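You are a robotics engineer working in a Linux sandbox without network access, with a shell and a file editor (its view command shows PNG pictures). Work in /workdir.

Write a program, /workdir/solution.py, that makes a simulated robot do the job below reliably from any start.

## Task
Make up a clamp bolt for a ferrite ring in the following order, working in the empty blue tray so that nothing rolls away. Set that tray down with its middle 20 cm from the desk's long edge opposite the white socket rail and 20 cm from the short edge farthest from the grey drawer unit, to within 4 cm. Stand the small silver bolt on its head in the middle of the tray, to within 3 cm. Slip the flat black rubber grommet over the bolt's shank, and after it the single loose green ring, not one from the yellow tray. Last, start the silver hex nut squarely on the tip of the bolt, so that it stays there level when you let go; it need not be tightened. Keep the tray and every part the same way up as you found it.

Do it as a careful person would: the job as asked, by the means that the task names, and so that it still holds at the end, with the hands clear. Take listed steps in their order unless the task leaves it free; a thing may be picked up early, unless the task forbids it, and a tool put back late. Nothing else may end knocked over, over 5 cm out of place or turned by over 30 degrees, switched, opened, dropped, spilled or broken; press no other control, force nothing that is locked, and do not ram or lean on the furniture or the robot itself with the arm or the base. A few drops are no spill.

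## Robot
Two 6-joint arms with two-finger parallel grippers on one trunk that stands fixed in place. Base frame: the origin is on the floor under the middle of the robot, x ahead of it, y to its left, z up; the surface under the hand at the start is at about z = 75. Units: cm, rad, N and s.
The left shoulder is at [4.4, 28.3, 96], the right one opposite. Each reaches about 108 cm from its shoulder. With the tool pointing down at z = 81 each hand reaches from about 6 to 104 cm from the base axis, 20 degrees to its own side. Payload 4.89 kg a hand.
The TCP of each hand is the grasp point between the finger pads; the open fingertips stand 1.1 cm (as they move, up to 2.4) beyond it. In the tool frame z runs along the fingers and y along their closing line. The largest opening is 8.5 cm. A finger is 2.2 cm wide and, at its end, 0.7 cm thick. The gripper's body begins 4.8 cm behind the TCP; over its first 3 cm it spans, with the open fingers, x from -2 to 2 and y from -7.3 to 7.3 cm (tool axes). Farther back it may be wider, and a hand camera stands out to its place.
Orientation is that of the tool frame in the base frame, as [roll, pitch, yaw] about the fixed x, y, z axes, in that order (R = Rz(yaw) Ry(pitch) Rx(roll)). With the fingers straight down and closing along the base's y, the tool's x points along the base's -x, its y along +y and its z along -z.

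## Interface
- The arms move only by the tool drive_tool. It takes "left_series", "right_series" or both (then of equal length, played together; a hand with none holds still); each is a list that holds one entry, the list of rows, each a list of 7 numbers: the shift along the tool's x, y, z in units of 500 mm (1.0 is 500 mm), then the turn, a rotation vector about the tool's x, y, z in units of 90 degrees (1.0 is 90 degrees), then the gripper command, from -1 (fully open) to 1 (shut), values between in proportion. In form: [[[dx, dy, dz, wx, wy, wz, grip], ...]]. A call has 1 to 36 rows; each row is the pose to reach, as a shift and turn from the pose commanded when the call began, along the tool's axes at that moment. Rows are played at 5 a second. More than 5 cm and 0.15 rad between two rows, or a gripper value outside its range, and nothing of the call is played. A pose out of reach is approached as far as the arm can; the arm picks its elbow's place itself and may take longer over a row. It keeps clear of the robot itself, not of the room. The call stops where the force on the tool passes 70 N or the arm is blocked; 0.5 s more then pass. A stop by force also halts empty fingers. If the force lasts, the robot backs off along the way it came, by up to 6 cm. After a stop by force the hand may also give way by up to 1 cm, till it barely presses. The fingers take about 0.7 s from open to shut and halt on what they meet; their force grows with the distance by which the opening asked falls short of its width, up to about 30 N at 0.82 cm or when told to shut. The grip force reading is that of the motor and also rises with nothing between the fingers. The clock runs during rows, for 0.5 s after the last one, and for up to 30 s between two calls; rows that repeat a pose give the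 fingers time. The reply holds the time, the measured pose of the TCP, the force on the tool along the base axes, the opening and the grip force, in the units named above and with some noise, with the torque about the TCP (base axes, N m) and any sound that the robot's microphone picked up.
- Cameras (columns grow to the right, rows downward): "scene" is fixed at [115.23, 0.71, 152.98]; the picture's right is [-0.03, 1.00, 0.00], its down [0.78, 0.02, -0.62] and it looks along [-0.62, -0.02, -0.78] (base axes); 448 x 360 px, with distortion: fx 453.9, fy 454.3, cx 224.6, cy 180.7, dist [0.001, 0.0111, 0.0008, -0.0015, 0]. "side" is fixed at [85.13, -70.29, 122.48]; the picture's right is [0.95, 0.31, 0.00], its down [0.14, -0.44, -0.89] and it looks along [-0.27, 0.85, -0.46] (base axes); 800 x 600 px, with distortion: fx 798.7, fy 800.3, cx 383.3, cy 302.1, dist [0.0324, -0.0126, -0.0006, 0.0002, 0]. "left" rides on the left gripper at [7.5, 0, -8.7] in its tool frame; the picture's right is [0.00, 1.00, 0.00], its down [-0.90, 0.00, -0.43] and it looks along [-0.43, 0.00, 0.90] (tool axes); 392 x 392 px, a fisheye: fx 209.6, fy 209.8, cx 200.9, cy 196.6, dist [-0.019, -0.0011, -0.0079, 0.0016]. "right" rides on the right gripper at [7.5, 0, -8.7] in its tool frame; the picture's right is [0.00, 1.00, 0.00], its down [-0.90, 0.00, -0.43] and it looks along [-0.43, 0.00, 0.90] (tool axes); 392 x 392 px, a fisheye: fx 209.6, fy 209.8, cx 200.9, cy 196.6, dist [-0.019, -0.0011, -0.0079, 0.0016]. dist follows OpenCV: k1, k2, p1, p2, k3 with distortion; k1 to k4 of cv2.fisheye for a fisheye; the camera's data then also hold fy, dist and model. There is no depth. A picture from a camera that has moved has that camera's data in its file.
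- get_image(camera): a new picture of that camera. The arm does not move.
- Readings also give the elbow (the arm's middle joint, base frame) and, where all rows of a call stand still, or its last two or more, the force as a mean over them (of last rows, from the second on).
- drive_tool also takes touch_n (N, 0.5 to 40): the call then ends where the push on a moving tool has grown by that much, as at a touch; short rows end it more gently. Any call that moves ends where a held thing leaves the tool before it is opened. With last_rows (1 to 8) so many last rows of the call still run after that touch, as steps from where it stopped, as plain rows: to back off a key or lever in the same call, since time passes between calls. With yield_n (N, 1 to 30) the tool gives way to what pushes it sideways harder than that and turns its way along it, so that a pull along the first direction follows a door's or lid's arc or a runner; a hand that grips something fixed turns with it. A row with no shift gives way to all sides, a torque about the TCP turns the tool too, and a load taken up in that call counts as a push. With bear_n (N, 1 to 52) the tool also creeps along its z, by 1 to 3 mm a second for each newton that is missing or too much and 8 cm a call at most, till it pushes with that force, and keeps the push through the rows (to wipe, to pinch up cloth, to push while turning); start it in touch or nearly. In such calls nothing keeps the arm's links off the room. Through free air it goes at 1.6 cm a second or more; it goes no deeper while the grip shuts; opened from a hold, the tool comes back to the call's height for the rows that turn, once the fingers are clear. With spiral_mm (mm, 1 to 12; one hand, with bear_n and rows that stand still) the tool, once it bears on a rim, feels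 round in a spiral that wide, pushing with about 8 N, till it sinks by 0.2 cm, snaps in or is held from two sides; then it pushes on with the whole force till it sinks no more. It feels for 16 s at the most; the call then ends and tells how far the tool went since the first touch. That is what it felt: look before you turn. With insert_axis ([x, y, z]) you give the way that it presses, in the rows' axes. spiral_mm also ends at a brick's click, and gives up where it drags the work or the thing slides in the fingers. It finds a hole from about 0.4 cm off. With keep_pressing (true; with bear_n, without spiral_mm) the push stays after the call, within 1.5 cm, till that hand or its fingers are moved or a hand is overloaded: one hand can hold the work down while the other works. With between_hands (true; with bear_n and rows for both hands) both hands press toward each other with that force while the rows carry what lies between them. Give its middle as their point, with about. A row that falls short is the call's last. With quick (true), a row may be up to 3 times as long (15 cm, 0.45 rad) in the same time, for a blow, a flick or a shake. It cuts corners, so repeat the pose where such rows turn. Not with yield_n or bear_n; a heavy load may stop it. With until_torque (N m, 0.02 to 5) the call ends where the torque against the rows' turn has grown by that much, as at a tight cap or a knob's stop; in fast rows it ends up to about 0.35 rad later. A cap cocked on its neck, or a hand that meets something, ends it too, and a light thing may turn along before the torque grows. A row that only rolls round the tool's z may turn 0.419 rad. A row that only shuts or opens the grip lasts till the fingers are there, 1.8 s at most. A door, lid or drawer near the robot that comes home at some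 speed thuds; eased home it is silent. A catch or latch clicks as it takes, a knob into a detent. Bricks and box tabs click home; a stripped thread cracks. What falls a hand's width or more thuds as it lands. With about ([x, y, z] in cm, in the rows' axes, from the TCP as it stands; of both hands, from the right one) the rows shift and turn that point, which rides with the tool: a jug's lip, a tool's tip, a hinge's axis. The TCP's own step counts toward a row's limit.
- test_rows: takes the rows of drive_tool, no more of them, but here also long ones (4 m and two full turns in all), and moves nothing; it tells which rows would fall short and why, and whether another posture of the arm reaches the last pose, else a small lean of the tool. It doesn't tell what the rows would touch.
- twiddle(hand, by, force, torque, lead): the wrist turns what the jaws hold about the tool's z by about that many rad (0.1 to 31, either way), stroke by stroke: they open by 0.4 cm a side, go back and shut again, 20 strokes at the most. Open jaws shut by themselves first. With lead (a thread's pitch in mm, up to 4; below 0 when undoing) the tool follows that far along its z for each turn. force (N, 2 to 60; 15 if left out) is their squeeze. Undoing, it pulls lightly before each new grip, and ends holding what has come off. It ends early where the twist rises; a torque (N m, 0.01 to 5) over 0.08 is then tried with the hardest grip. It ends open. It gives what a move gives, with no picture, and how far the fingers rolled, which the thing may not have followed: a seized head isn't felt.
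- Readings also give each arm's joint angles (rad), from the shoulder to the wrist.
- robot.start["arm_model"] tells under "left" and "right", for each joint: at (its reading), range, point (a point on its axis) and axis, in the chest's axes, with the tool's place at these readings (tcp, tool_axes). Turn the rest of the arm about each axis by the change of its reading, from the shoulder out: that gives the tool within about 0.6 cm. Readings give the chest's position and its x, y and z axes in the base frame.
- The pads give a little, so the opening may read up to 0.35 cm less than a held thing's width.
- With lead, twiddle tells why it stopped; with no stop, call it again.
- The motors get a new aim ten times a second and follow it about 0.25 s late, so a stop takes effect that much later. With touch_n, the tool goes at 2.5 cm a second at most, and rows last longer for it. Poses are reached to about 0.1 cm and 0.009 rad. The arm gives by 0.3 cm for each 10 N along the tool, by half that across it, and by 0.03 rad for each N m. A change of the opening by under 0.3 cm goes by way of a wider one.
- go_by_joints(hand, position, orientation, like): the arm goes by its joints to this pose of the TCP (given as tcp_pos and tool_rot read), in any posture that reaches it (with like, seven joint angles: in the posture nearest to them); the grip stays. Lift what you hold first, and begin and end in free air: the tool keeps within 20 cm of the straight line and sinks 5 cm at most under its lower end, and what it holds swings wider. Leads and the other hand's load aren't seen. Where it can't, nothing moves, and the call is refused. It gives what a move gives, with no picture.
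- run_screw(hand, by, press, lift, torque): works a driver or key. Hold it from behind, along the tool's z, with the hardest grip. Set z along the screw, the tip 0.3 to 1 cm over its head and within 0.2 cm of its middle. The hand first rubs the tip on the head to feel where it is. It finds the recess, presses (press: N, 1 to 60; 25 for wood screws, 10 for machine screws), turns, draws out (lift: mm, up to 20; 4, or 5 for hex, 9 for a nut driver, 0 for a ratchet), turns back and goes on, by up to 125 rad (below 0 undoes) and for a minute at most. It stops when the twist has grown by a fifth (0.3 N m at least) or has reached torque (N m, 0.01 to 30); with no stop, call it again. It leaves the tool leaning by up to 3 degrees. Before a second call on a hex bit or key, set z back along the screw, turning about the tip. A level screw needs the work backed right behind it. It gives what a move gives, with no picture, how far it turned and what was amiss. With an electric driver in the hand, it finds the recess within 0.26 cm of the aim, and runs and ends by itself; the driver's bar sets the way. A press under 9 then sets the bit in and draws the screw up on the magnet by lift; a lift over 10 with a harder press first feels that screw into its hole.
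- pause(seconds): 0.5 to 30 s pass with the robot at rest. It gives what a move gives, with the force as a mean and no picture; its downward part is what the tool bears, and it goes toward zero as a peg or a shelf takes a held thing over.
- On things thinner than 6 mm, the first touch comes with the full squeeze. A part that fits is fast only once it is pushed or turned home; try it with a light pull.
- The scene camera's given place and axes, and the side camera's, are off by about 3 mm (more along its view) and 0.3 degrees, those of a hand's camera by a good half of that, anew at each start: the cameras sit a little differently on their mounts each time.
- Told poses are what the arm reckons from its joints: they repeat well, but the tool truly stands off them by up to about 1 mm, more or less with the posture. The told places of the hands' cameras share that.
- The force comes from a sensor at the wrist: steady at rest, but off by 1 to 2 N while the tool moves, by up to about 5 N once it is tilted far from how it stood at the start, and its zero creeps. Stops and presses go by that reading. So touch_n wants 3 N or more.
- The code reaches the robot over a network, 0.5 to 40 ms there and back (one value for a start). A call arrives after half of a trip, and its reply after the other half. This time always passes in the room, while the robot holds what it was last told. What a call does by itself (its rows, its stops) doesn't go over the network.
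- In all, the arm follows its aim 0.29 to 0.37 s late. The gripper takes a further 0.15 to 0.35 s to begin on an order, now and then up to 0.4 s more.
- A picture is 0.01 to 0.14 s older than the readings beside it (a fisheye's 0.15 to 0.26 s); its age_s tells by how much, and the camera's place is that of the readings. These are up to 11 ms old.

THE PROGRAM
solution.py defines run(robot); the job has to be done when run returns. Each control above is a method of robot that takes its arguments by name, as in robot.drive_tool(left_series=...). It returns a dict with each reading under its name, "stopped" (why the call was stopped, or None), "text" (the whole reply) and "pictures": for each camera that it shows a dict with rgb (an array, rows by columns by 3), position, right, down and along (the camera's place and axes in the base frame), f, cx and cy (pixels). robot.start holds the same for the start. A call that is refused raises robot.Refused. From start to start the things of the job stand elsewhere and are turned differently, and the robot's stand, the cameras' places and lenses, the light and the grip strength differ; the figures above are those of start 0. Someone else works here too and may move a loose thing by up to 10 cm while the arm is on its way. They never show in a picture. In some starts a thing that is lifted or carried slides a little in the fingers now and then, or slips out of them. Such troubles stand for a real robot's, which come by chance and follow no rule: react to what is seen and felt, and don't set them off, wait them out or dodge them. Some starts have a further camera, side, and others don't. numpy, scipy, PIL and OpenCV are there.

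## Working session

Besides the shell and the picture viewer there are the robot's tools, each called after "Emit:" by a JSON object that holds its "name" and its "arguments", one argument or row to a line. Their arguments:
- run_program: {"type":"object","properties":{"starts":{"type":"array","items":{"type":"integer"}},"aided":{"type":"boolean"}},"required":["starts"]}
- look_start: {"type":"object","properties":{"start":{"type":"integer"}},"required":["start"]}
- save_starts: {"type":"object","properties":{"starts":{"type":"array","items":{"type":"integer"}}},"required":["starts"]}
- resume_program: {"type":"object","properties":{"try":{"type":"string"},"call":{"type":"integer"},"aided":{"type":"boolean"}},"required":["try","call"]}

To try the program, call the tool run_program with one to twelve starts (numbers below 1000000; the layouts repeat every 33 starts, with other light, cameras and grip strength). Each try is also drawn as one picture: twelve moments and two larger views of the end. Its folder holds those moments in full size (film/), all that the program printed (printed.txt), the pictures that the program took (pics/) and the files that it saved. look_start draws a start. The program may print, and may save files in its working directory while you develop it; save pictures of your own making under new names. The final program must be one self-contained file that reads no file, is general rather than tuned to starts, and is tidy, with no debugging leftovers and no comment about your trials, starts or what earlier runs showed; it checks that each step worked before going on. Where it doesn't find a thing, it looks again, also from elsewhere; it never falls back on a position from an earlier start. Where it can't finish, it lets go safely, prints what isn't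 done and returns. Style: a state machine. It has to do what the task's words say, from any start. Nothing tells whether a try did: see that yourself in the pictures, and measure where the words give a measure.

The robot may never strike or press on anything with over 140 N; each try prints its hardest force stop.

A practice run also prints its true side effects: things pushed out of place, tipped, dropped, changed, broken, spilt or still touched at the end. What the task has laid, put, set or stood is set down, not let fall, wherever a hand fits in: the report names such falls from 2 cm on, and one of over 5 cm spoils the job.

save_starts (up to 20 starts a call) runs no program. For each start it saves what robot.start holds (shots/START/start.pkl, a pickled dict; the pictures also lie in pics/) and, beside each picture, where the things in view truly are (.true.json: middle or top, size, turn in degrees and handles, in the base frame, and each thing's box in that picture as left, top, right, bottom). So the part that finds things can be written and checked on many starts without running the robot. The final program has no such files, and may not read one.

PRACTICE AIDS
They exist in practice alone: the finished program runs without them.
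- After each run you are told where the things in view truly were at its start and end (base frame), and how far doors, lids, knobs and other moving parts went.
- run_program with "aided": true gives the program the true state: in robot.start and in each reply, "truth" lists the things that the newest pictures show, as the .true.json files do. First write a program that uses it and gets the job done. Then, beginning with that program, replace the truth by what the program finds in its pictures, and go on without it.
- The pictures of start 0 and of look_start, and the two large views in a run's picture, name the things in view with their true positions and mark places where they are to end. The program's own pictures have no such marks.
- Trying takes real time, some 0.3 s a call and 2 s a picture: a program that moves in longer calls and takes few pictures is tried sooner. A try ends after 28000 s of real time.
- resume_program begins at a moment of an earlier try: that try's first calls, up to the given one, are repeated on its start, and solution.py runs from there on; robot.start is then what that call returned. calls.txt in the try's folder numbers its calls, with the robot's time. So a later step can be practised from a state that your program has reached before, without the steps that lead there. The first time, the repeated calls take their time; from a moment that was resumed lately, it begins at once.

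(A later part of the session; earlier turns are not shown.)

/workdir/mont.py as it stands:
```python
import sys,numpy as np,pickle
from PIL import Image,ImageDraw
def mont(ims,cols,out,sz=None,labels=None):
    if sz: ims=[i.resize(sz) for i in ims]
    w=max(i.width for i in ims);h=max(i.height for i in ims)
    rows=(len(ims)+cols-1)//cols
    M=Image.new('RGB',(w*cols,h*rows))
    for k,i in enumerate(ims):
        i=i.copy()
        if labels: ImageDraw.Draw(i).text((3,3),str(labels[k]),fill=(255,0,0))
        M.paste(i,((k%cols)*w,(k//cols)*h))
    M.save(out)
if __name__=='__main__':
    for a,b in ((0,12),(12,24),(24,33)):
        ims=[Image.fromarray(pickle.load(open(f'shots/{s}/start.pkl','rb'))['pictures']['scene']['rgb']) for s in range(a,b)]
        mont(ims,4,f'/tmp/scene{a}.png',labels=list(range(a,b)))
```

```bash
cd /workdir && cat src/c_spots.py src/d_match.py src/e_big.py
```

```text
def blur(image, sigma):
    return cv2.GaussianBlur(np.asarray(image, np.float32), (0, 0), sigma)


@dataclass(frozen=True)
class Spot:
    """Something small that stands out in one picture."""

    xy: np.ndarray
    colour: str
    weight: float  # 1 for a clear spot with nothing around it


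def find_spots(view, on_desk):
    """The spots in a picture, and all places in it that are not plain ground."""
    cell, span = 0.15, 1.1 * (view.eye[2] - DESK_Z) + 4
    rgb, seen, xy = view.from_above(view.eye[:2] - span, view.eye[:2] + span, DESK_Z + 0.4, cell)
    desk = seen & on_desk(xy) & (np.linalg.norm(xy - view.eye[:2], axis=-1) < span)
    if desk.sum() < 2000:
        return [], np.zeros((0, 2))
    rgb[~seen] = np.median(rgb[desk], 0)
    colour, ground = blur(rgb, 0.8) + 20, np.float32(cv2.medianBlur(rgb, 31)) + 20
    contrast = np.log(colour / ground)
    usual = contrast[desk]
    for _ in range(3):
        whiten = np.linalg.inv(np.linalg.cholesky(np.cov(usual.T) + 2e-5 * np.eye(3))).T
        usual = usual[((usual @ whiten) ** 2).sum(-1) < 12]
    odd = np.float32(((contrast @ whiten) ** 2).sum(-1) * seen)
    energy = np.sqrt(blur(odd, 0.25 / cell))
    r = np.hypot(*np.mgrid[-22:23, -22:23]) * cell
    collar = np.float32((r > 2.0) & (r < 3.3))
    seen = cv2.erode(np.uint8(seen), np.ones((7, 7), np.uint8)) > 0
    crowding = cv2.filter2D(np.float32(seen & (energy > 4)), -1, collar) / (cv2.filter2D(np.float32(seen), -1, collar) + 1)
    spots = []
    for i, j in np.argwhere((energy == cv2.dilate(energy, np.uint8(r < 2.0))) & (energy > 3.5) & desk & seen):
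        near = np.linalg.norm(xy - xy[i, j], axis=-1) < 2.0
        share = np.maximum(odd[near] - 0.3 * energy[i, j] ** 2, 0)
        share /= share.sum()
        red, green, blue = tint = share @ colour[near]
        if green > 1.06 * max(red, blue):
            name = "green"
        elif tint.mean() < 0.62 * ground[i, j].mean():
            name = "black"
        else:
            name = "silver" if max(red / blue, blue / red) < 1.1 * ground[i, j, 0] / ground[i, j, 2] else "other"
        middle = np.round(share @ np.argwhere(near)).astype(int)
        weight = min(energy[i, j] / 8, 1) * np.exp(-crowding[tuple(middle)] / 0.15)
        spots.append(Spot(share @ xy[near], name, float(weight)))
    return spots, xy[desk & seen & (energy > 6)]


@dataclass(frozen=True)
class Part:
    kind: str
    xy: np.ndarray
    z: float = DESK_Z  # the level that it stands on
    yaw: float = 0.0  # where a corner of its hexagon points
    match: float = 0.0  # the share of the picture's detail that its shape explains
    held: bool = False


class Patch:
    """The bit of a picture around some parts. It explains the pixels by the parts' faces,
    each of whatever colour suits best, so that only their outlines count and not the light."""

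    FINE = 2

    def __init__(self, view, parts, margin=3):
        self.view = view
        corners = np.array([
            [*(p.xy + 1.16 * r * unit(a)), p.z + z]
            for p in parts for _, r, _, *levels in SHAPES[p.kind]
            for z in levels for a in np.arange(12) * np.pi / 6])
        outline = view.project(corners)
        self.low = np.floor(outline.min(0)).astype(int) - margin - 2
        self.size = np.ceil(outline.max(0)).astype(int) + margin + 3 - self.low
        steps = [low + (np.arange(n * self.FINE) + 0.5) / self.FINE - 0.5 for low, n in zip(self.low, self.size)]
        rays = view.rays(np.stack(np.meshgrid(*steps), -1))
        self.slopes = np.float32(rays[..., :2] / np.minimum(rays[..., 2:], -0.05))
        self.grain = 1.2 * apart(corners.mean(0), view.eye) / view.focal[0] / self.FINE
        hull = np.zeros(self.size[::-1], np.uint8)
        cv2.fillConvexPoly(hull, cv2.convexHull(np.int32(np.round(outline - self.low))), 1)
        self.mask = cv2.distanceTransform(1 - hull, cv2.DIST_L2, 3) <= margin - 0.5
        if parts[0].held:  # only what lies between the pads counts
            pixels = np.stack(np.meshgrid(*map(np.arange, self.size)), -1) + self.low
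            across = (view.ground(pixels, corners[:, 2].max()) - parts[0].xy) @ view.axes[:2, 1]
            self.mask &= np.abs(across) < view.opening / 2 - 0.08
        self.u, self.v = np.meshgrid(*(np.linspace(-1, 1, n, dtype=np.float32) for n in self.size))
        self.ground = [np.ones_like(self.u), self.u, self.v, self.u**2, self.v**2, self.u * self.v]

    def pixels(self, spread=0):
        """The colours under the mask, for each shift of it by up to spread pixels."""
        size = self.size + 2 * spread
        middle = self.low - spread + (size - 1) / 2
        crop = cv2.getRectSubPix(self.view.rgb, tuple(size.tolist()), tuple(middle.tolist()), patchType=cv2.CV_32F)
        return sliding_window_view((crop / 255) ** 1.4, self.mask.shape, (0, 1))[..., self.mask]

    def faces(self, parts, softness):
        """How much of each pixel each face takes up, found by slicing the parts from the top down."""
        slices = []
        for i, part in enumerate(parts):
            for j, (sides, r, hole, foot, top) in enumerate(SHAPES[part.kind]):
                for k, z in enumerate(np.linspace(top, foot, int((top - foot) / 0.18) + 2)):
                    slices.append((part.z + z, (i, j), k == 0, z == foot, part, sides, r, hole))
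        covered, faces = np.zeros(self.slopes.shape[:2], np.float32), {}
        for z, prism, is_top, is_foot, part, sides, r, hole in sorted(slices, key=lambda s: -s[0]):
            xy = self.slopes * np.float32(z - self.view.eye[2]) + np.float32(self.view.eye[:2] - part.xy)
            radius = out = np.hypot(xy[..., 0], xy[..., 1])
            if sides:
                flats = [np.abs(xy @ np.float32(unit(part.yaw + (k + 0.5) * np.pi / 3))) for k in range(3)]
                out = np.maximum(np.maximum(flats[0], flats[1]), flats[2])
            depth = np.minimum(r - out, radius - hole) if hole else r - out
            new = np.maximum(np.clip(depth / self.grain + 0.5, 0, 1) - covered, 0)
            covered += new
            bore = (radius < (r + hole) / 2) & (hole > 0)
            shares = {"top": new} if is_top else {"wall": new * ~bore, "bore": new * bore}
            if is_foot:
                shares["through"] = (1 - covered) * bore
            for name, share in shares.items():
                if hole or name in ("top", "wall"):
                    faces[*prism, name] = faces.get((*prism, name), 0) + share
        faces["rest"] = 1 - covered
        size = tuple(self.size.tolist())
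        return {k: cv2.resize(blur(f, softness * self.FINE), size, interpolation=cv2.INTER_AREA) for k, f in faces.items()}

    def basis(self, parts, softness=1.0):
        faces = self.faces(parts, softness)
        rest = faces.pop("rest")
        columns = [rest * g for g in self.ground]
        for (_, _, name), share in faces.items():
            columns += [share * g for g in self.ground[:{"top": 3, "wall": 2}.get(name, 1)]]
        return np.stack([c[self.mask] for c in columns], 1).astype(float)

    @staticmethod
    def left_over(pixels, basis):
        gram = basis.T @ basis + 1e-3 * np.eye(basis.shape[1])
        return pixels - pixels @ basis @ np.linalg.solve(gram, basis.T)

    def share_explained(self, pixels, parts, softness=1.0):
        plain = np.stack([g[self.mask] for g in self.ground], 1).astype(float)
        miss, detail = ((self.left_over(pixels, b) ** 2).sum((-1, -2)) for b in (self.basis(parts, softness), plain))
        noise = 1e-4 * pixels.shape[-1]
        return 1 - (miss + noise) / (detail + noise)


def search(view, parts, within):
    """Shift the parts together, by up to so many cm, to where they suit the picture best."""
    patch, lead = Patch(view, parts), parts[0]
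    place = at(lead.xy, lead.z + 0.4)
    spread = int(np.ceil(within * view.focal[0] / apart(place, view.eye)))
    pixels = patch.pixels(spread)
    yaws = lead.yaw + np.arange(3 if SHAPES[lead.kind][0][0] else 1) * np.pi / 9
    scores = np.array([patch.share_explained(pixels, [replace(lead, yaw=y), *parts[1:]]) for y in yaws])
    k, dv, du = np.unravel_index(scores.argmax(), scores.shape)
    shift = view.ground(view.project(place) + [du - spread, dv - spread], place[2]) - lead.xy
    parts = [replace(lead, yaw=yaws[k]), *parts[1:]]
    return [replace(p, xy=p.xy + shift, match=float(scores.max())) for p in parts]


def refine(view, parts, patch=None):
    """Fit each part's place and turn to a fraction of a pixel."""
    patch = patch or Patch(view, parts)
    pixels = patch.pixels()[0, 0]

    def moved(q):
        return [replace(p, xy=p.xy + d[:2], yaw=p.yaw + 2 * d[2]) for p, d in zip(parts, q[1:].reshape(-1, 3))]

    def miss(q):
        return np.append(patch.left_over(pixels, patch.basis(moved(q), 1 + 2 * q[0])), 0.02 * q)

    def slopes(q):
        here = miss(q)
        return np.stack([(miss(q + 0.004 * e) - here) / 0.004 for e in np.eye(len(q))], 1)

    limit = np.array([0.3] + [0.4] * 3 * len(parts))
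    q = least_squares(miss, 0 * limit, slopes, (-limit, limit), x_scale=0.05, xtol=3e-3, ftol=1e-3, max_nfev=12).x
    match = float(patch.share_explained(pixels, moved(q), 1 + 2 * q[0]))
    return [replace(p, match=match) for p in moved(q)]


def colours(view, part):
    """The colour of a part's top face, of its wall, and of its surroundings."""
    patch = Patch(view, [part], 4)
    faces, pixels = patch.faces([part], 1.0), patch.pixels()[0, 0] ** (1 / 1.4)
    weights = [sum(f for k, f in faces.items() if k == "rest" == name or k[-1] == name)[patch.mask] ** 4
               for name in ("top", "wall", "rest")]
    return [pixels @ w / (w.sum() + 1e-9) for w in weights]


def colour_suits(view, part):
    top, wall, rest = (c + 0.02 for c in colours(view, part))
    brassy = (top[0] - top[2]) / (top[0] + top[2]) + 0.25 * (wall[0] - wall[2]) / (wall[0] + wall[2]) > 0.16
    neutral = top.max() < 1.33 * top.min()
    dark = top.mean() < min(0.62 * rest.mean(), 0.5)
    if part.kind == "ring":
        return top[1] > 1.1 * max(top[0], top[2])
    if part.kind == "grommet":
        return dark and top.max() < 1.6 * top.min()
    if part.kind == "spacer":
        return brassy and top[1] < 1.02 * top[0] < 1.5 * top[1]
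    return neutral and not brassy and top.mean() > 0.55 * rest.mean()


def identify(view, xy, z, within, kinds=SHAPES):
    """The things that a spot could be, the likeliest first."""
    fits = [search(view, [Part(kind, np.array(xy, float), z)], within)[0] for kind in kinds]
    fits = [refine(view, [p])[0] for p in fits if p.match > 0.45 and colour_suits(view, p)]
    return sorted(fits, key=lambda p: -p.match)


@dataclass(frozen=True)
class Frame:
    """A place and a turn on the desk: the desk's near corner, or the tray's middle."""

    xy: np.ndarray
    yaw: float

    def local(self, xy):
        return turned(xy - self.xy, -self.yaw)

    def place(self, local):
        return self.xy + turned(local, self.yaw)


def find_corner(view):
    """The desk's corner that points at the robot, with the desk in its first quadrant."""
    cell, edge = 0.4, 70
    rgb, seen, xy = view.from_above(view.eye[:2] - 50, view.eye[:2] + 50, DESK_Z, cell)
    red, green, _ = np.moveaxis(blur(rgb, 1.0) + 20, -1, 0)
    wood = np.where(seen, np.clip((red - green) / (red + green), -0.05, 0.15), np.nan).astype(np.float32)
    best = 0.0, None
    for yaw in np.radians(np.arange(-90, 0, 1.0)):
        grid = Frame(view.eye[:2], yaw).place(xy - view.eye[:2])
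        index = np.float32((grid - xy[0, 0]) / cell)
        upright = cv2.remap(wood, index[..., 1], index[..., 0], cv2.INTER_LINEAR, borderValue=np.nan)
        steps = [np.nan_to_num(np.roll(upright, -2, axis) - np.roll(upright, 2, axis)) for axis in (0, 1)]
        steps = np.tanh(np.array(steps) / 0.05)
        score = np.minimum(cv2.blur(steps[0], (edge, 3), anchor=(0, 1)), cv2.blur(steps[1], (3, edge), anchor=(1, 0)))
        if score.max() > best[0]:
            best = score.max(), Frame(grid.reshape(-1, 2)[score.argmax()], yaw)
    if best[0] < 0.45:
        return None
    local = best[1].local(xy)
    quadrants = [seen & np.all(np.abs(local - middle) < 6, -1) for middle in ((8, 8), (8, -8), (-8, 8), (-8, -8))]
    desk, *floor = [np.median(wood[q]) for q in quadrants if q.any()]
    return best[1] if len(floor) >= 2 and desk > max(floor) + 0.03 else None


def blue_patches(view):
    """Broad blue things as (area, Frame, size). What looks blue both at the level of the
    tray's rim and at that of its foot is the tray's footprint."""
    cell, blue = 0.1, True
    for z in (DESK_Z, DESK_Z + TRAY_HEIGHT):
        rgb, seen, xy = view.from_above(view.eye[:2] - 32, view.eye[:2] + 32, z, cell)
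        red, green, b = np.moveaxis(np.float32(rgb) + 8, -1, 0)
        blue = blue & seen & (b > 1.25 * red) & (b > 1.1 * green)
    disc = cv2.getStructuringElement(cv2.MORPH_ELLIPSE, (21, 21))
    blue = cv2.morphologyEx(np.uint8(blue), cv2.MORPH_CLOSE, np.ones((5, 5), np.uint8))
    patches = []
    for outline in cv2.findContours(cv2.morphologyEx(blue, cv2.MORPH_OPEN, disc), cv2.RETR_EXTERNAL, cv2.CHAIN_APPROX_NONE)[0]:
        middle, size, angle = cv2.minAreaRect(np.float32(xy[outline[:, 0, 1], outline[:, 0, 0]]))
        frame = Frame(np.array(middle), np.radians(angle + 90 * (size[0] < size[1])))
        patches.append((cv2.contourArea(outline) * cell**2, frame, np.sort(size)[::-1]))
    return sorted(patches, key=lambda p: -p[0])


def find_tray(view):
    for area, frame, size in blue_patches(view):
        if np.all(np.abs(size - 2 * TRAY_HALF) < 0.8) and area > 0.8 * size.prod():
            return frame
    return None
```

```bash
cd /workdir && cat src/f_arm.py src/g_job.py
```

```text
@dataclass(frozen=True)
class Pose:
    """The fingers point down and close across the heading; a tilt leans them along the heading."""

    pos: np.ndarray
    heading: float
    tilt: float = 0.0

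    @property
    def axes(self):
        (c, s), (ct, st) = unit(self.heading), unit(self.tilt)
        return np.array([[-ct * c, -s, st * c], [-ct * s, c, st * s], [-st, 0.0, -ct]])

    def shifted(self, xy=(0.0, 0.0), z=0.0):
        return replace(self, pos=self.pos + at(xy, z))

    @staticmethod
    def putting(offset, place, heading, tilt=0.0):
        """The pose that puts a point, given in the tool frame, at a place."""
        return Pose(place - Pose(place, heading, tilt).axes @ offset, heading, tilt)

    @staticmethod
    def gripping(xy, z, heading, tilt, opening):
        """The pose that has the fingers around xy with their lowest, rounded, corner at z."""
        radius, side = 0.4, np.clip(tilt / 0.1, -1, 1)
        pose = Pose.putting([0.45 * side, 0, fingertip(opening) - radius], at(xy, z + radius), heading, tilt)
        return pose.shifted(z=(FINGER_HALF - radius - 0.45) * abs(np.sin(tilt)))


class Arm:
    """One arm with its gripper and its camera."""

    def __init__(self, robot, name):
        self.robot, self.name = robot, name
        model, chest = robot.start["arm_model"][name], np.array(robot.start["chest position"])
        point, axis = np.array(model["point"]), np.array(model["axis"])
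        self.base = chest + point[0]
        self.length = sum(np.linalg.norm(np.cross(point[b] - point[a], axis[1])) for a, b in ((1, 3), (3, 4)))
        self.sidestep = (point[5] - point[0]) @ axis[1]
        self.link = abs((point[6] - point[5]) @ axis[5])
        self.hand = abs((model["tcp"] - point[5]) @ axis[6])
        self.asked = FULL_OPENING
        self.load = None  # the opening on the thing that is held
        self.read(robot.start)
        self.camera = (robot.start["pictures"][name]["position"] - self.pose.pos) @ self.axes

    def read(self, reply):
        self.axes = Rotation.from_euler("xyz", reply[f"{self.name}_tool_rot"]).as_matrix()
        self.opening = reply[f"{self.name}_width"]
        heading, tilt = np.arctan2(-self.axes[0, 1], self.axes[1, 1]), np.arctan2(-self.axes[2, 0], -self.axes[2, 2])
        self.pose = Pose(np.array(reply[f"{self.name}_tcp_pos"], float), heading, tilt)

    def wrist(self, pose):
        return pose.pos - self.hand * pose.axes[:, 2] - self.base

    def bearing(self, wrist):
        """The heading of the plane in which the arm bends."""
        return np.arctan2(wrist[1], wrist[0]) - np.arcsin(np.clip(self.sidestep / np.hypot(*wrist[:2]), -1, 1))

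    def strain(self, pose):
        """How awkward a pose is for this arm: infinite if out of reach."""
        wrist, axes = self.wrist(pose), pose.axes
        c, s = unit(self.bearing(wrist))
        x, y, z = axes[:, 2]
        link = np.array([-z * c, -z * s, x * c + y * s])
        link /= np.linalg.norm(link)
        stretch = apart(wrist, self.link * link + self.sidestep * np.array([-s, c, 0])) / self.length
        roll = abs(np.arctan2(axes[:, 1] @ link, -axes[:, 0] @ link))
        return 0.5 * stretch + 0.03 * roll if 0.3 < stretch < 0.97 and roll < 2.8 else np.inf

    def path(self, goal, step):
        """Poses up to the goal. The wrist goes straight and never rolls through its limit."""
        ends = self.pose, goal
        wrists = [self.wrist(p) for p in ends]
        rolls = [wrap(p.heading - self.bearing(w)) for p, w in zip(ends, wrists)]
        turn = abs(rolls[1] + self.bearing(wrists[1]) - rolls[0] - self.bearing(wrists[0]))
        lean = abs(goal.tilt - self.pose.tilt)
        length = apart(*wrists) + self.hand * (lean + turn * max(abs(p.tilt) for p in ends))
        count = int(np.ceil(max(length / step, (np.hypot(turn, lean) + 0.3 * apart(*wrists) / 50) / 0.13, 1)))
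        first, last = ([*w[:2], p.pos[2], r, p.tilt] for w, p, r in zip(wrists, ends, rolls))
        poses = []
        for *wrist, z, roll, tilt in np.linspace(first, last, count + 1)[1:]:
            heading = self.bearing(wrist) + roll
            poses.append(Pose(at(self.base[:2] + wrist + self.hand * np.sin(tilt) * unit(heading), z), heading, tilt))
        return poses

    def drive(self, poses, openings=None, **options):
        """Play these poses in one call; tells why the robot stopped it, if it did."""
        openings = np.full(len(poses), self.asked) if openings is None else openings
        self.asked = openings[-1]
        rows = np.array([
            [*(p.pos - self.pose.pos) @ self.axes / 50,
             *Rotation.from_matrix(self.axes.T @ p.axes).as_rotvec() / (np.pi / 2), 1 - 2 * opening / FULL_OPENING]
            for p, opening in zip(poses, openings)]).tolist()
        reply = self.robot.drive_tool(**{f"{self.name}_series": [rows]}, **options)
        self.read(reply)
        if self.load is not None and self.opening < self.load - min(0.25, 0.6 * self.load):
            self.load = None
            raise Setback("the load slipped out of the fingers")
        return reply["stopped"]

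    def move(self, goal, step=4.5):
        while True:
            poses = self.path(goal, step)
            stopped = self.drive(poses[:33] + poses[:33][-1:] * 3)
            if stopped or apart(self.pose.pos, poses[:33][-1].pos) > 1.0:
                raise Setback(f"the {self.name} arm did not get there: {stopped or 'out of reach'}")
            if len(poses) <= 33:
                return

    def travel(self, goal, opening=FULL_OPENING):
        """Take the empty hand somewhere, well above the things on the desk."""
        clear = DESK_Z + 8.0
        if self.pose.pos[2] < clear - 1:
            self.move(self.pose.shifted(z=clear - self.pose.pos[2]))
        self.asked = opening
        if goal.pos[2] < clear - 1:
            self.move(goal.shifted(z=clear - goal.pos[2]))
        self.move(goal)

    def lower(self, goal, beyond=0.35):
        """Go slowly down to a pose, and a little beyond, till something is touched.
        Returns how far above the pose that was, or None if there was no touch."""
        height = np.inf
        for _ in range(4):
            if not self.drive(self.path(goal.shifted(z=-beyond), 0.17)[:36], touch_n=4):
                return None
            before, height = height, self.pose.pos[2] - goal.pos[2]
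            if height < 0.2 or before - height < 0.1:
                break
        return height

    def close(self, width):
        """Grip a thing of about this width; tells whether that is what the fingers met.
        They close by small steps, as a light part would jump and sit askew if they struck it."""
        steps = np.arange(max(width - 0.6, 0.0), self.asked - 0.3, 0.33)[::-1]
        openings = np.append(np.repeat(steps, 4), [steps[-1]] * 4)[-36:]
        self.drive([self.pose] * len(openings), openings)
        self.load = self.opening if max(width - 0.25, 0.1) < self.opening < width + 0.25 else None
        return self.load is not None

    def release(self, gap=1.0):
        self.asked, self.load = min(self.opening + gap, FULL_OPENING), None
        self.drive([self.pose] * 7)

    def park(self):
        self.travel(Pose(np.array([45.0, 1.25 * self.base[1], DESK_Z + 23]), 0.0))

    def look(self):
        picture = self.robot.get_image(camera=self.name)["pictures"][self.name]
        return View(picture, self.pose.pos, self.axes, self.opening)


HEADINGS = np.radians(np.arange(0, 360, 10))
TILTS = np.array([0.0, -0.1, 0.1, -0.2, 0.2, -0.3, 0.3, -0.4, 0.4, -0.5, 0.5, -0.6])


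def room_for_fingers(obstacles, xy, heading, tilt, opening):
    """The gap between the nearest obstacle and the fingers or the camera's line of sight."""
    along, across = turned(obstacles - xy, -heading).T
    lean = TRAY_HEIGHT * np.tan(tilt)
    gaps = np.maximum(along - FINGER_HALF - max(-lean, 0), -along - FINGER_HALF - max(lean, 0) - 0.7)
    gaps = np.hypot(np.maximum(gaps, 0), np.maximum(np.abs(across) - opening / 2 - 0.9, 0))
    return gaps.min(initial=np.inf)


def tray_walls(tray):
    steps = np.linspace(-1, 1, 31)
    return tray.place(TRAY_HALF * [p for s in steps for p in ((s, -1), (s, 1), (-1, s), (1, s))])


@dataclass(frozen=True)
class Hold:
    """A part in the fingers, as its foot's place in the tool frame."""

    kind: str
    offset: np.ndarray
    seen: np.ndarray  # where the camera, close up and with its own errors, shows that place
    turn: float  # the part's yaw from the hand's heading


class State(Enum):
    FIND_DESK = auto()
    SURVEY = auto()
    SET_TRAY = auto()
    STAND_BOLT = auto()
    ADD_GROMMET = auto()
    ADD_RING = auto()
    START_NUT = auto()
    INSPECT = auto()
    LET_GO = auto()
    DONE = auto()
    GIVE_UP = auto()


BUILD = [State.STAND_BOLT, State.ADD_GROMMET, State.ADD_RING, State.START_NUT, State.DONE]


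class Job:
    """The state machine. Each state's method returns the next state; a Setback leads to LET_GO."""

    TRIES = 6

    def __init__(self, robot):
        self.arms = [Arm(robot, "right"), Arm(robot, "left")]
        self.arm = None  # the one at work
        self.corner = None
        self.tray = None  # once it stands at its goal
        self.tray_leads = []
        self.spots = []
        self.stack = []

    def run(self):
        handlers = {
            State.FIND_DESK: self.find_desk,
            State.SURVEY: self.survey,
            State.SET_TRAY: self.set_tray,
            State.STAND_BOLT: self.stand_bolt,
            State.ADD_GROMMET: lambda: self.mount("grommet"),
            State.ADD_RING: lambda: self.mount("ring"),
            State.START_NUT: lambda: self.mount("nut"),
            State.INSPECT: self.inspect,
            State.LET_GO: self.let_go,
        }
        state, tries = State.FIND_DESK, Counter()
        while state in handlers:
            tries[state] += 1
            if tries[state] > self.TRIES * (5 if state in (State.INSPECT, State.LET_GO) else 1):
                state = State.GIVE_UP
                break
            try:
                state = handlers[state]()
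            except Setback as setback:
                print(f"{state.name}: {setback}")
                state = State.LET_GO
        self.finish(state)

    # Looking

    def use(self, arm):
        if arm is not self.arm:
            for other in [self.arm] if self.arm else self.arms:
                if other is not arm:
                    other.park()
            self.arm = arm

    def easiest(self, options):
        """Of options (cost, arm, poses, ...), the cheapest whose poses are all within reach."""
        best, choice = np.inf, None
        for cost, arm, poses, *rest in options:
            cost += 0.1 * (arm is not self.arm)
            if cost < best:
                cost += max(arm.strain(p) for p in poses) + 0.02 * abs(wrap(poses[0].heading - arm.pose.heading))
                if cost < best:
                    best, choice = cost, (arm, poses[0], *rest)
        if choice is None:
            raise Setback("it is out of reach")
        return choice

    def look_at(self, xy, distance=17.0, slant=0.35, headings=HEADINGS):
        """A picture in which this place is at a slant from the way that the fingers point."""
        ray = distance * np.array([-np.sin(slant), 0, np.cos(slant)])
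        arm, pose = self.easiest(
            (abs(tilt) + 0.7 * max(tilt, 0), arm, [Pose.putting(arm.camera + ray, at(xy, DESK_Z), heading, tilt)])
            for tilt, heading, arm in product(TILTS, headings, self.arms))
        self.use(arm)
        arm.travel(pose)
        return arm.look()

    def on_desk(self, xy):
        local = self.corner.local(xy)
        return np.all((local > 0) & (local < DESK_SIZE), -1)

    def level(self, xy):
        return TRAY_FLOOR if self.tray and np.all(np.abs(self.tray.local(xy)) < TRAY_HALF) else DESK_Z

    def scan(self, shift=0.0):
        """Look over all of the desk that is within reach."""
        self.spots, self.tray_leads = [], []
        for row, across in enumerate(np.arange(12.0, DESK_SIZE[0], 20) + shift):
            for along in (np.arange(12.0, DESK_SIZE[1], 21) + shift)[::-1 if row % 2 else 1]:
                xy = self.corner.place([across, along])
                if min(apart(xy, arm.base[:2]) for arm in self.arms) < 104:
                    view = self.look_at(xy, 28, 0.15)
                    self.spots += find_spots(view, self.on_desk)[0]
                    self.tray_leads += [(area, frame.xy) for area, frame, _ in blue_patches(view)
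                                        if 20 < area < 200 and self.on_desk(frame.xy)]

    def best_lead(self, colour, tried):
        """The place with the clearest spots of this colour, and how clear they are."""
        spots = [s for s in self.spots if s.colour == colour and all(apart(s.xy, xy) > 1.5 for xy in tried)]
        scores = [s.weight / 100 + sum(sorted(t.weight for t in spots if apart(s.xy, t.xy) < 1.3)[-2:]) / 2 for s in spots]
        return (spots[np.argmax(scores)].xy, max(scores)) if spots else (None, 0.0)

    def locate(self, kind):
        """A loose part of this kind and the obstacles around it, from a close look."""
        for least, shift in ((0.55, 0.0), (0.3, 9.0), (0.05, None)):
            tried = [part.xy for part in self.stack[:1]]
            for _ in range(8):
                xy, score = self.best_lead(COLOURS[kind], tried)
                if score < least:
                    break
                view = self.look_at(xy)
                spots, obstacles = find_spots(view, self.on_desk)
                self.spots = [s for s in self.spots if apart(s.xy, xy) > 2.5]
                self.spots += [replace(s, weight=1.5 * s.weight) for s in spots if apart(s.xy, xy) < 13]
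                fits = identify(view, xy, self.level(xy), 1.0)
                if fits and fits[0].kind == kind and fits[0].match > 0.75:
                    return fits[0], obstacles[np.linalg.norm(obstacles - fits[0].xy, axis=1) > SHAPES[kind][0][1] + 1.1]
                tried.append(xy)
            if shift is not None:
                self.scan(shift)
        raise Setback(f"the {kind} is nowhere to be seen")

    def locate_tray(self):
        for shift in (9.0, None):
            for _, xy in sorted(self.tray_leads, key=lambda lead: -lead[0])[:3]:
                for _ in range(2):
                    view = self.look_at(xy, 25, 0.1)
                    tray, patches = find_tray(view), blue_patches(view)
                    if tray:
                        self.tray_leads = [(np.inf, tray.xy)]
                        return tray, view
                    xy = patches[0][1].xy if patches else xy
            if shift is not None:
                self.scan(shift)
        raise Setback("the tray is nowhere to be seen")

    def measure(self, parts, within=0.7):
        """Where these parts stand now, by a new picture from where the hand is."""
        view = self.arm.look()
        parts = refine(view, search(view, parts, within))
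        if parts[0].match < 0.6:
            raise Setback(f"the {parts[-1].kind} is no longer where it was")
        return parts

    # Handling

    def pick(self, part, obstacles):
        """Grip a part where it stands, with upright fingers if they reach that far."""
        width, height = GRIPS[part.kind]
        opening = 2 * SHAPES[part.kind][0][1] + 1.4
        headings = part.yaw + np.pi / 6 + np.arange(6) * np.pi / 3 if part.kind == "nut" else HEADINGS
        if self.tray:
            obstacles = np.vstack([obstacles, tray_walls(self.tray)])

        def options():
            for tilt, heading in product(TILTS, headings):
                pose = Pose.gripping(part.xy, part.z, heading, tilt, opening)
                crowding = max(1.2 - room_for_fingers(obstacles, part.xy, heading, tilt, opening), 0)
                cost = 0.7 * (tilt != 0) + abs(tilt) + max(tilt, 0) + 2 * crowding**2
                yield from ((cost, arm, [pose, pose.shifted(z=6)]) for arm in self.arms)

        arm, pose = self.easiest(options())
        self.use(arm)
        arm.travel(pose.shifted(z=CARRY + 0.4), opening + 2.5)
        part, = self.measure([part])
        pose = Pose.gripping(part.xy, part.z, pose.heading, pose.tilt, opening)
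        arm.asked = opening
        arm.move(pose.shifted(z=2.6))
        touch = arm.lower(pose)
        if touch is None or touch > 0.3:
            raise Setback(f"the fingers did not get down beside the {part.kind}")
        arm.move(pose.shifted(z=touch + height + 0.3))
        arm.move(pose.shifted(z=touch + height + fingertip(width) - fingertip(opening)))
        close_up, = self.measure([part], 0.4)
        if not arm.close(width):
            raise Setback(f"the fingers closed on {arm.opening:.2f} cm, not on the {part.kind}")
        self.spots = [s for s in self.spots if apart(s.xy, part.xy) > 2.0]
        foot = (at(part.xy, part.z + touch) - arm.pose.pos) @ arm.axes
        seen = (at(close_up.xy, part.z) - arm.pose.pos) @ arm.axes
        return Hold(part.kind, foot * [1, 0, 1], seen, part.yaw - pose.heading)

    def carry(self, pose):
        """Lift the load clear of the desk and take it to above where this pose would set it down."""
        arm = self.arm
        arm.move(arm.pose.shifted(z=pose.pos[2] - arm.pose.pos[2]), 1.0)
        arm.move(pose, 2.5)

    def set_down(self, pose, name):
        arm = self.arm
        touch = arm.lower(pose)
        if touch is None or touch > 0.3:
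            raise Setback(f"the {name} did not come down flat")
        arm.release()
        arm.move(arm.pose.shifted(z=CARRY), 1.0)

    def put_in_tray(self, hold, places):
        """Stand the held part on the tray's floor, at whichever place leaves most room."""
        arm, opening = self.arm, self.arm.opening + 1.0
        obstacles = np.vstack([tray_walls(self.tray)] + [p.xy + 1.1 * unit(a) for p in self.stack[:1] for a in HEADINGS])

        def options():
            for xy, heading in product(self.tray.place(places), HEADINGS):
                pose = Pose.putting(hold.offset, at(xy, TRAY_FLOOR), heading, arm.pose.tilt)
                crowding = max(1.2 - room_for_fingers(obstacles, xy, heading, pose.tilt, opening), 0)
                yield 2 * crowding**2, arm, [pose, pose.shifted(z=CARRY)], xy

        _, pose, xy = self.easiest(options())
        self.carry(pose.shifted(z=CARRY))
        self.set_down(pose, hold.kind)
        self.spots.append(Spot(xy, COLOURS[hold.kind], 3.0))
        return Part(hold.kind, xy, TRAY_FLOOR)

    def seen_in_hand(self, hold, view):
        arm = self.arm
        foot = arm.pose.pos + arm.axes @ hold.seen
        part, = search(view, [Part(hold.kind, foot[:2], foot[2], arm.pose.heading + hold.turn, held=True)], 0.45)
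        for _ in range(2):
            part, = refine(view, [part])
        return (at(part.xy, part.z) - arm.pose.pos) @ arm.axes, part.match

    # States

    def find_desk(self):
        for xy in ((50, -8), (45, 5), (45, -22), (62, -5), (35, -8)):
            self.corner = find_corner(self.look_at(xy, 29, 0.15, [0.0]))
            if self.corner:
                return State.SURVEY
        raise Setback("the desk's corner is nowhere to be seen")

    def survey(self):
        self.scan()
        return State.SET_TRAY

    def set_tray(self):
        goal = self.corner.place(TRAY_GOAL)
        obstacles = find_spots(self.look_at(goal, 24, 0.1), self.on_desk)[1]
        tray, view = self.locate_tray()
        obstacles = np.vstack([obstacles, find_spots(view, self.on_desk)[1]])
        obstacles = obstacles[np.any(np.abs(tray.local(obstacles)) > TRAY_HALF + 1.5, -1)]
        width, height = GRIPS["tray"]

        def grips():
            for tilt, side, along, flip in product(TILTS, range(4), (0, -3, 3), (0, np.pi)):
                outward, wall = unit(side * np.pi / 2), side * np.pi / 2 + np.pi / 2
                xy = tray.place(outward * (TRAY_HALF - TRAY_SKIN / 2) + along * unit(wall))
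                pose = Pose.gripping(xy, DESK_Z + height, tray.yaw + wall + flip, tilt, width)
                crowding = max(1.2 - room_for_fingers(obstacles, xy, pose.heading, tilt, 2.2), 0)
                cost = abs(tilt) + 0.15 * apart(xy, tray.xy) + 2 * crowding**2
                yield from ((cost, arm, [pose, pose.shifted(z=6)]) for arm in self.arms)

        arm, grip = self.easiest(grips())
        offset = (at(tray.xy, DESK_Z) - grip.pos) @ grip.axes

        def places():
            near = obstacles[np.linalg.norm(obstacles - goal, axis=1) < 15]
            for shift, turn in product([(0, 0)] + [r * unit(a) for r in (1.1, 2.2) for a in HEADINGS[::3]], HEADINGS):
                place = Frame(goal + shift, tray.yaw + turn)
                room = np.linalg.norm(np.maximum(np.abs(place.local(near)) - TRAY_HALF, 0), axis=1).min(initial=9)
                pose = Pose.putting(offset, at(place.xy, DESK_Z), grip.heading + turn, grip.tilt)
                if room > 0.3:
                    yield 0.2 * np.hypot(*shift) + 0.2 * max(3.5 - room, 0) ** 2, arm, [pose, pose.shifted(z=6)], place

        _, pose, place = self.easiest(places())
        self.use(arm)
        arm.travel(grip.shifted(z=2.5), 2.2)
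        if arm.lower(grip, 0.0) is not None:
            raise Setback("the fingers did not get down astride the tray's wall")
        if not arm.close(width):
            raise Setback("the fingers missed the tray's wall")
        self.tray_leads = [(np.inf, place.xy), (200, (tray.xy + place.xy) / 2), (199, tray.xy)]
        self.carry(pose.shifted(z=CARRY))
        self.set_down(pose, "tray")
        return State.INSPECT

    def stand_bolt(self):
        self.stack = [self.put_in_tray(self.pick(*self.locate("bolt")), [(0.0, 0.0)])]
        return State.INSPECT

    def mount(self, kind):
        """Put a part onto the bolt. One that needs leaning fingers is brought into the tray first."""
        aside = [(-4.1, 0.0), (4.1, 0.0)]
        hold = self.pick(*self.locate(kind))
        if abs(self.arm.pose.tilt) > 0.05:
            self.put_in_tray(hold, aside)
            hold = self.pick(*self.locate(kind))
        arm = self.arm
        arm.move(arm.pose.shifted(z=0.5), 1.0)
        gripped, _ = self.seen_in_hand(hold, arm.look())
        seat = TRAY_FLOOR + SEATS[kind]
        _, pose = self.easiest((0, arm, [Pose.putting(hold.offset, at(self.stack[0].xy, TRAY_FLOOR), heading).peeking(CARRY)])
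                               for heading in (self.tray.yaw, self.tray.yaw + np.pi))
        self.carry(pose)
        view = arm.look()
        self.stack = refine(view, search(view, self.stack, 0.8))
        now, match = self.seen_in_hand(replace(hold, seen=gripped), view)
        print("held", kind, hold.offset.round(3), hold.seen.round(3), gripped.round(3), now.round(3), match)
        offset = np.array([hold.offset[0], now[1], hold.offset[2]])
        pose = Pose.putting(offset, at(self.stack[0].xy, seat), pose.heading)
        over_tip = SEATS["nut"] - SEATS[kind]
        for z in (0.9, 0.6, 0.35):
            arm.move(pose.shifted(z=over_tip + z))
        self.set_down(pose, kind)
        self.stack.append(Part(kind, self.stack[0].xy, seat, pose.heading + hold.turn))
        return State.INSPECT

    def inspect(self):
        """See how far the job has come."""
        if not self.stack:
            self.tray = self.locate_tray()[0]
            if apart(self.corner.local(self.tray.xy), TRAY_GOAL) > 3.0:
                self.tray = None
                return State.SET_TRAY
            return State.STAND_BOLT
        view = self.look_at(self.stack[0].xy, 16, 0.42)
        self.stack = refine(view, search(view, self.stack, 0.8))
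        return BUILD[len(self.stack)]

    def let_go(self):
        """Leave whatever is held standing on what is under it, and get the hand clear."""
        arm = self.arm
        if arm.load is not None:
            arm.lower(arm.pose.shifted(z=DESK_Z + 2.0 - arm.pose.pos[2]), 0.0)
        arm.release()
        arm.move(arm.pose.shifted(z=CARRY), 1.0)
        return State.INSPECT if self.corner else State.FIND_DESK

    def finish(self, state):
        self.arm.park()
        if state is not State.DONE:
            steps = ["tray", *SEATS][len(self.stack) + (self.tray is not None):]
            print("Not done:", ", ".join(steps))


def run(robot):
    Job(robot).run()
```

```bash
cd /workdir && cat dev/rec.py dev/x1.py dev/fits.py dev/data.py; ls runs; ls runs/012*
```

```text
# ---------------- dev recorder ----------------
import pickle as _pk, sys as _sys, time as _time, traceback as _tb
_LOG = []; _T = {}; _ST = {"t": 0.0, "calls": 0}
_NM = {'M6 bolt': 'bolt', 'rubber grommet': 'grommet', 'green ferrite ring': 'ring', 'M6 nut': 'nut', 'brass spacer': 'spacer', 'blue board tray': 'tray'}
def _upd(rep):
    for t in rep.get('truth') or []:
        if t['name'] in _NM and 'centre' in t: _T[_NM[t['name']]] = t
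def _tr():
    return ' '.join(f"{k[0]}({t['centre'][0]},{t['centre'][1]},{t['centre'][2]}{'' if not t.get('tilt') else ',T%d' % t['tilt']})" for k, t in sorted(_T.items()) if k != 'spacer')
class _Robot:
    def __init__(s, r): s.r = r; s.start = r.start; s.Refused = r.Refused; _upd(r.start)
    def get_image(s, **k):
        _ST['calls'] += 1; rep = s.r.get_image(**k); _upd(rep); _ST['pic'] = rep['pictures'][k['camera']]; return rep
    def drive_tool(s, **k):
        _ST['calls'] += 1; rep = s.r.drive_tool(**k); _upd(rep); _ST['t'] = rep['time']; _ST['rep'] = rep
        if rep['stopped'] and 'changed by as much' not in rep['stopped']: _say('STOP', rep['stopped'], rep['text'][-300:].replace('\n', ' '))
        return rep
    def __getattr__(s, n): return getattr(s.r, n)
def _say(*a): _OUT.append(f"[{_ST['calls']} {_ST['t']:.0f}s] " + ' '.join(str(x) for x in a))
_OUT = []
_look = Arm.look
def _look2(self):
    v = _look(self); f = _sys._getframe(1); names = []
    while f and len(names) < 3:
        if not f.f_code.co_name.startswith(('_', '<', 'run')): names.append(f.f_code.co_name)
        f = f.f_back
    _LOG.append(dict(tag='/'.join(names[::-1]), cam=self.name, pic=_ST['pic'], T=dict(_T), call=_ST['calls'], fits=[], arm=dict(pos=self.pose.pos, axes=self.axes, width=self.opening)))
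    return v
Arm.look = _look2
_refine = refine
def refine(view, parts, *a, **k):
    out = _refine(view, parts, *a, **k)
    _LOG[-1]['fits'].append([dict(vars(p)) for p in out])
    _say(f"  #{len(_LOG)-1} {_LOG[-1]['tag']}", ' '.join(f"{p.kind}{'H' if p.held else ''}({p.xy[0]:.2f},{p.xy[1]:.2f})" for p in out), f"m{out[0].match:.2f}")
    return out
def _wrap(cls, name, fmt):
    f = getattr(cls, name)
    def g(self, *a, **k):
        r = f(self, *a, **k); _say(name, fmt(self, a, r)); return r
    g.__code__ = g.__code__.replace(co_name='_' + name); setattr(cls, name, g)
_wrap(Arm, 'lower', lambda s, a, r: f"{s.name} {None if r is None else round(r, 2)} err {(s.pose.pos - a[0].pos)[:2].round(2)} F{_ST['rep'][s.name + '_contact_force']} h{s.pose.heading:.2f} t{s.pose.tilt:.2f}")
_wrap(Arm, 'close', lambda s, a, r: f"{r} w{s.opening} gf{_ST['rep'][s.name + '_gripper_force']}")
for _n in ('find_desk', 'survey', 'set_tray', 'stand_bolt', 'mount', 'inspect', 'let_go'):
    _wrap(Job, _n, lambda s, a, r: f"{a} -> {r.name} {_tr()}")
_print = print
def print(*a):
    _say('PRINT', *a)
    if not str(a[0]).startswith('held'): _print(f"[{_ST['calls']}]", *a)
_run = run
def run(robot):
    t = _time.process_time()
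    try: _run(_Robot(robot))
    except Exception: _print(_tb.format_exc()[-1500:])
    finally:
        _pk.dump(_LOG, open('log.pkl', 'wb')); open('trace.txt', 'w').write('\n'.join(_OUT) + '\n')
        _print('calls', _ST['calls'], 'pics', len(_LOG), 'cpu', round(_time.process_time() - t))
def _mount(self, kind):
    self.spots=[Spot(np.array(_T[kind]['centre'][:2]),'black',3.)]
    v=self.look_at(_T[kind]['centre'][:2]); v=self.look_at(_T[kind]['centre'][:2])
    part=refine(v,search(v,[Part(kind,np.array(_T[kind]['centre'][:2]))],.5))[0]
    hold = self.pick(part,np.zeros((0,2))); arm = self.arm
    arm.move(arm.pose.shifted(z=0.5), 1.0)
    g,_=self.seen_in_hand(hold, arm.look())
    _print('offset',hold.offset.round(2),'seen',hold.seen.round(2),'gripped',g.round(2),arm.opening,_T[kind]['tilt'])
    seat = TRAY_FLOOR + SEATS[kind]
    h0=arm.bearing(arm.wrist(Pose(at(self.stack[0].xy,80),0)))
    res=[]
    for h in (h0+np.pi/2,h0-np.pi/2):
        front=Pose.putting(hold.offset, at(self.stack[0].xy, TRAY_FLOOR+4.4), h)
        self.carry(front); view=arm.look(); res.append(refine(view, search(view, self.stack, 0.8))[0].xy)
    _print('bias',(at(res[1]-res[0],0)/2@arm.axes)[:2].round(3))
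    _, front = self.easiest((0, arm, [Pose.putting(hold.offset, at(self.stack[0].xy, TRAY_FLOOR+4.4), heading)]) for heading in (self.tray.yaw, self.tray.yaw + np.pi))
    self.carry(front); last=None
    for d in [(0,0),(.07,0),(-.07,0),(0,.07),(0,-.07),(0,0),(.14,0),(-.14,0),(0,.14),(0,-.14),(0,0)]:
        view = arm.look()
        self.stack = refine(view, search(view, self.stack, 0.8))
        now, match = self.seen_in_hand(hold, view)
        b=self.stack[0].xy
        offset = np.array([hold.offset[0]+d[0], now[1]+d[1], hold.offset[2]])
        pose = Pose.putting(offset, at(b, seat), front.heading); errs=[]
        for z in (0.9, 0.6, 0.35): arm.move(pose.shifted(z=1.6 + z)); errs.append(np.round(100*((arm.pose.pos-pose.pos)@arm.axes)[:2]).astype(int).tolist())
        t=arm.lower(pose.shifted(z=0.9),0)
        arm.look()
        _print('moved',None if last is None else ((at(b-last,0))@arm.axes)[:2].round(2),'|',d,'now',now[:2].round(2),'touch',None if t is None else round(t+.9,2),errs,np.round(100*((arm.pose.pos-pose.pos)@arm.axes)[:2]),_T['grommet']['tilt'],_T['bolt']['tilt'])
        last=b
        arm.move(pose.shifted(z=2.4),0.5); arm.move(Pose.putting(hold.offset, at(b, TRAY_FLOOR+4.4), front.heading),1)
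    return State.GIVE_UP
Job.mount=_mount
import sys,pickle,numpy as np,cv2
sys.path.insert(0,'/workdir'); sys.path.insert(0,'/workdir/dev')
from mont import mont
from PIL import Image
import data
S=data.src()
def view(e): a=e['arm']; return S.View(e['pic'],a['pos'],a['axes'],a['width'])
def crop(e,parts=None,half=35,sc=5,draw=True,centre=None):
    v=view(e); parts=parts if parts is not None else [S.Part(**p) for f in e['fits'][:1] for p in f]
    c=v.project(S.at(parts[0].xy,parts[0].z+.6)).astype(int) if parts else np.array([200,200])
    if centre is not None: c=np.array(centre)
    im=np.array(Image.fromarray(v.rgb).crop((c[0]-half,c[1]-half,c[0]+half,c[1]+half)).resize((2*half*sc,)*2,Image.BICUBIC))
    for p in parts if draw else []:
        for sides,r,hole,foot,top in S.SHAPES[p.kind]:
            for rr,z,n in ((r,top,sides),(r,foot,sides),(hole,top,0)):
                if not rr: continue
                a=p.yaw+np.arange(n or 40)*2*np.pi/(n or 40); R=rr/np.cos(np.pi/n) if n else rr
                uv=(v.project(S.at(p.xy+R*np.stack([np.cos(a),np.sin(a)],1),p.z+z))-(c-half)+.5)*sc-.5
                cv2.polylines(im,[np.int32(uv*16)],True,(255,0,0) if z==top else (255,255,0),1,cv2.LINE_AA,4)
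    return Image.fromarray(im)
def show(items,cols=6,half=35,sc=4,draw=True,both=False):
    ims=[];lab=[]
    for run,idx in items:
        L=pickle.load(open(f'/workdir/runs/{run}/log.pkl','rb'))
        for i in idx:
            e=L[i]; seen=set()
            for f in e['fits'][::-1] or [[]]:
                key=bool(f and f[0].get('held'))
                if key in seen: continue
                seen.add(key)
                if not key and f: f=max([g for g in e['fits'] if not g[0].get('held')],key=lambda g:g[0]['match'])
                for d in ((False,True) if both else (draw,)):
                    ims.append(crop(e,[S.Part(**p) for p in f],half,sc,d)); lab.append(f"{run[4:]} #{i} {e['tag'][-14:]}")
    mont(ims,cols,'/tmp/v.png',labels=lab)
import glob,pickle,numpy as np
NM={'M6 bolt':'bolt','rubber grommet':'grommet','green ferrite ring':'ring','M6 nut':'nut','brass spacer':'spacer','blue board tray':'tray'}
def load(View,pat='runs/00[78]_*'):
    out={}
    for d in sorted(glob.glob('/workdir/'+pat)):
        L=pickle.load(open(d+'/log.pkl','rb')); T={}; rec=[]; allT={}
        for e in L:
            for t in e['truth']:
                if t['name'] in NM and 'centre' in t: allT.setdefault(NM[t['name']],t)
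                if t['name']=='desk top': allT['desk']=t
        T=dict(allT)
        for e in L:
            for t in e['truth']:
                if t['name'] in NM and 'centre' in t: T[NM[t['name']]]=t
            if e['arm'] is None: continue
            a=e['arm']; rec.append((e['tag'],View(e['pic'],a['pos'],a['axes'],a['width']),dict(T)))
        out[d.split('/')[-1]]=rec
    return out
def src(*names):
    import types,sys
    m=types.ModuleType('sol'); sys.modules['sol']=m
    fs=sorted(glob.glob('/workdir/src/*.py'))
    exec(compile(''.join(open(f).read() for f in fs),'sol','exec'),m.__dict__)
    return m
002_start1
004_start0
005_start0
006_start0
007_start17
007_start26
008_start30
008_start34
008_start35
008_start37
008_start38
008_start39
008_start42
008_start52
008_start56
008_start58
008_start60
008_start64
009_start0
009_start30
010_start0
010_start30
011_start30
012_start0
012_start12
012_start30
runs/012_start0:
calls.txt
film
film.png
log.pkl
pics
printed.txt
solution.py
trace.txt

runs/012_start12:
calls.txt
film
film.png
log.pkl
pics
printed.txt
solution.py
trace.txt

runs/012_start30:
calls.txt
film
film.png
log.pkl
pics
printed.txt
solution.py
trace.txt
```

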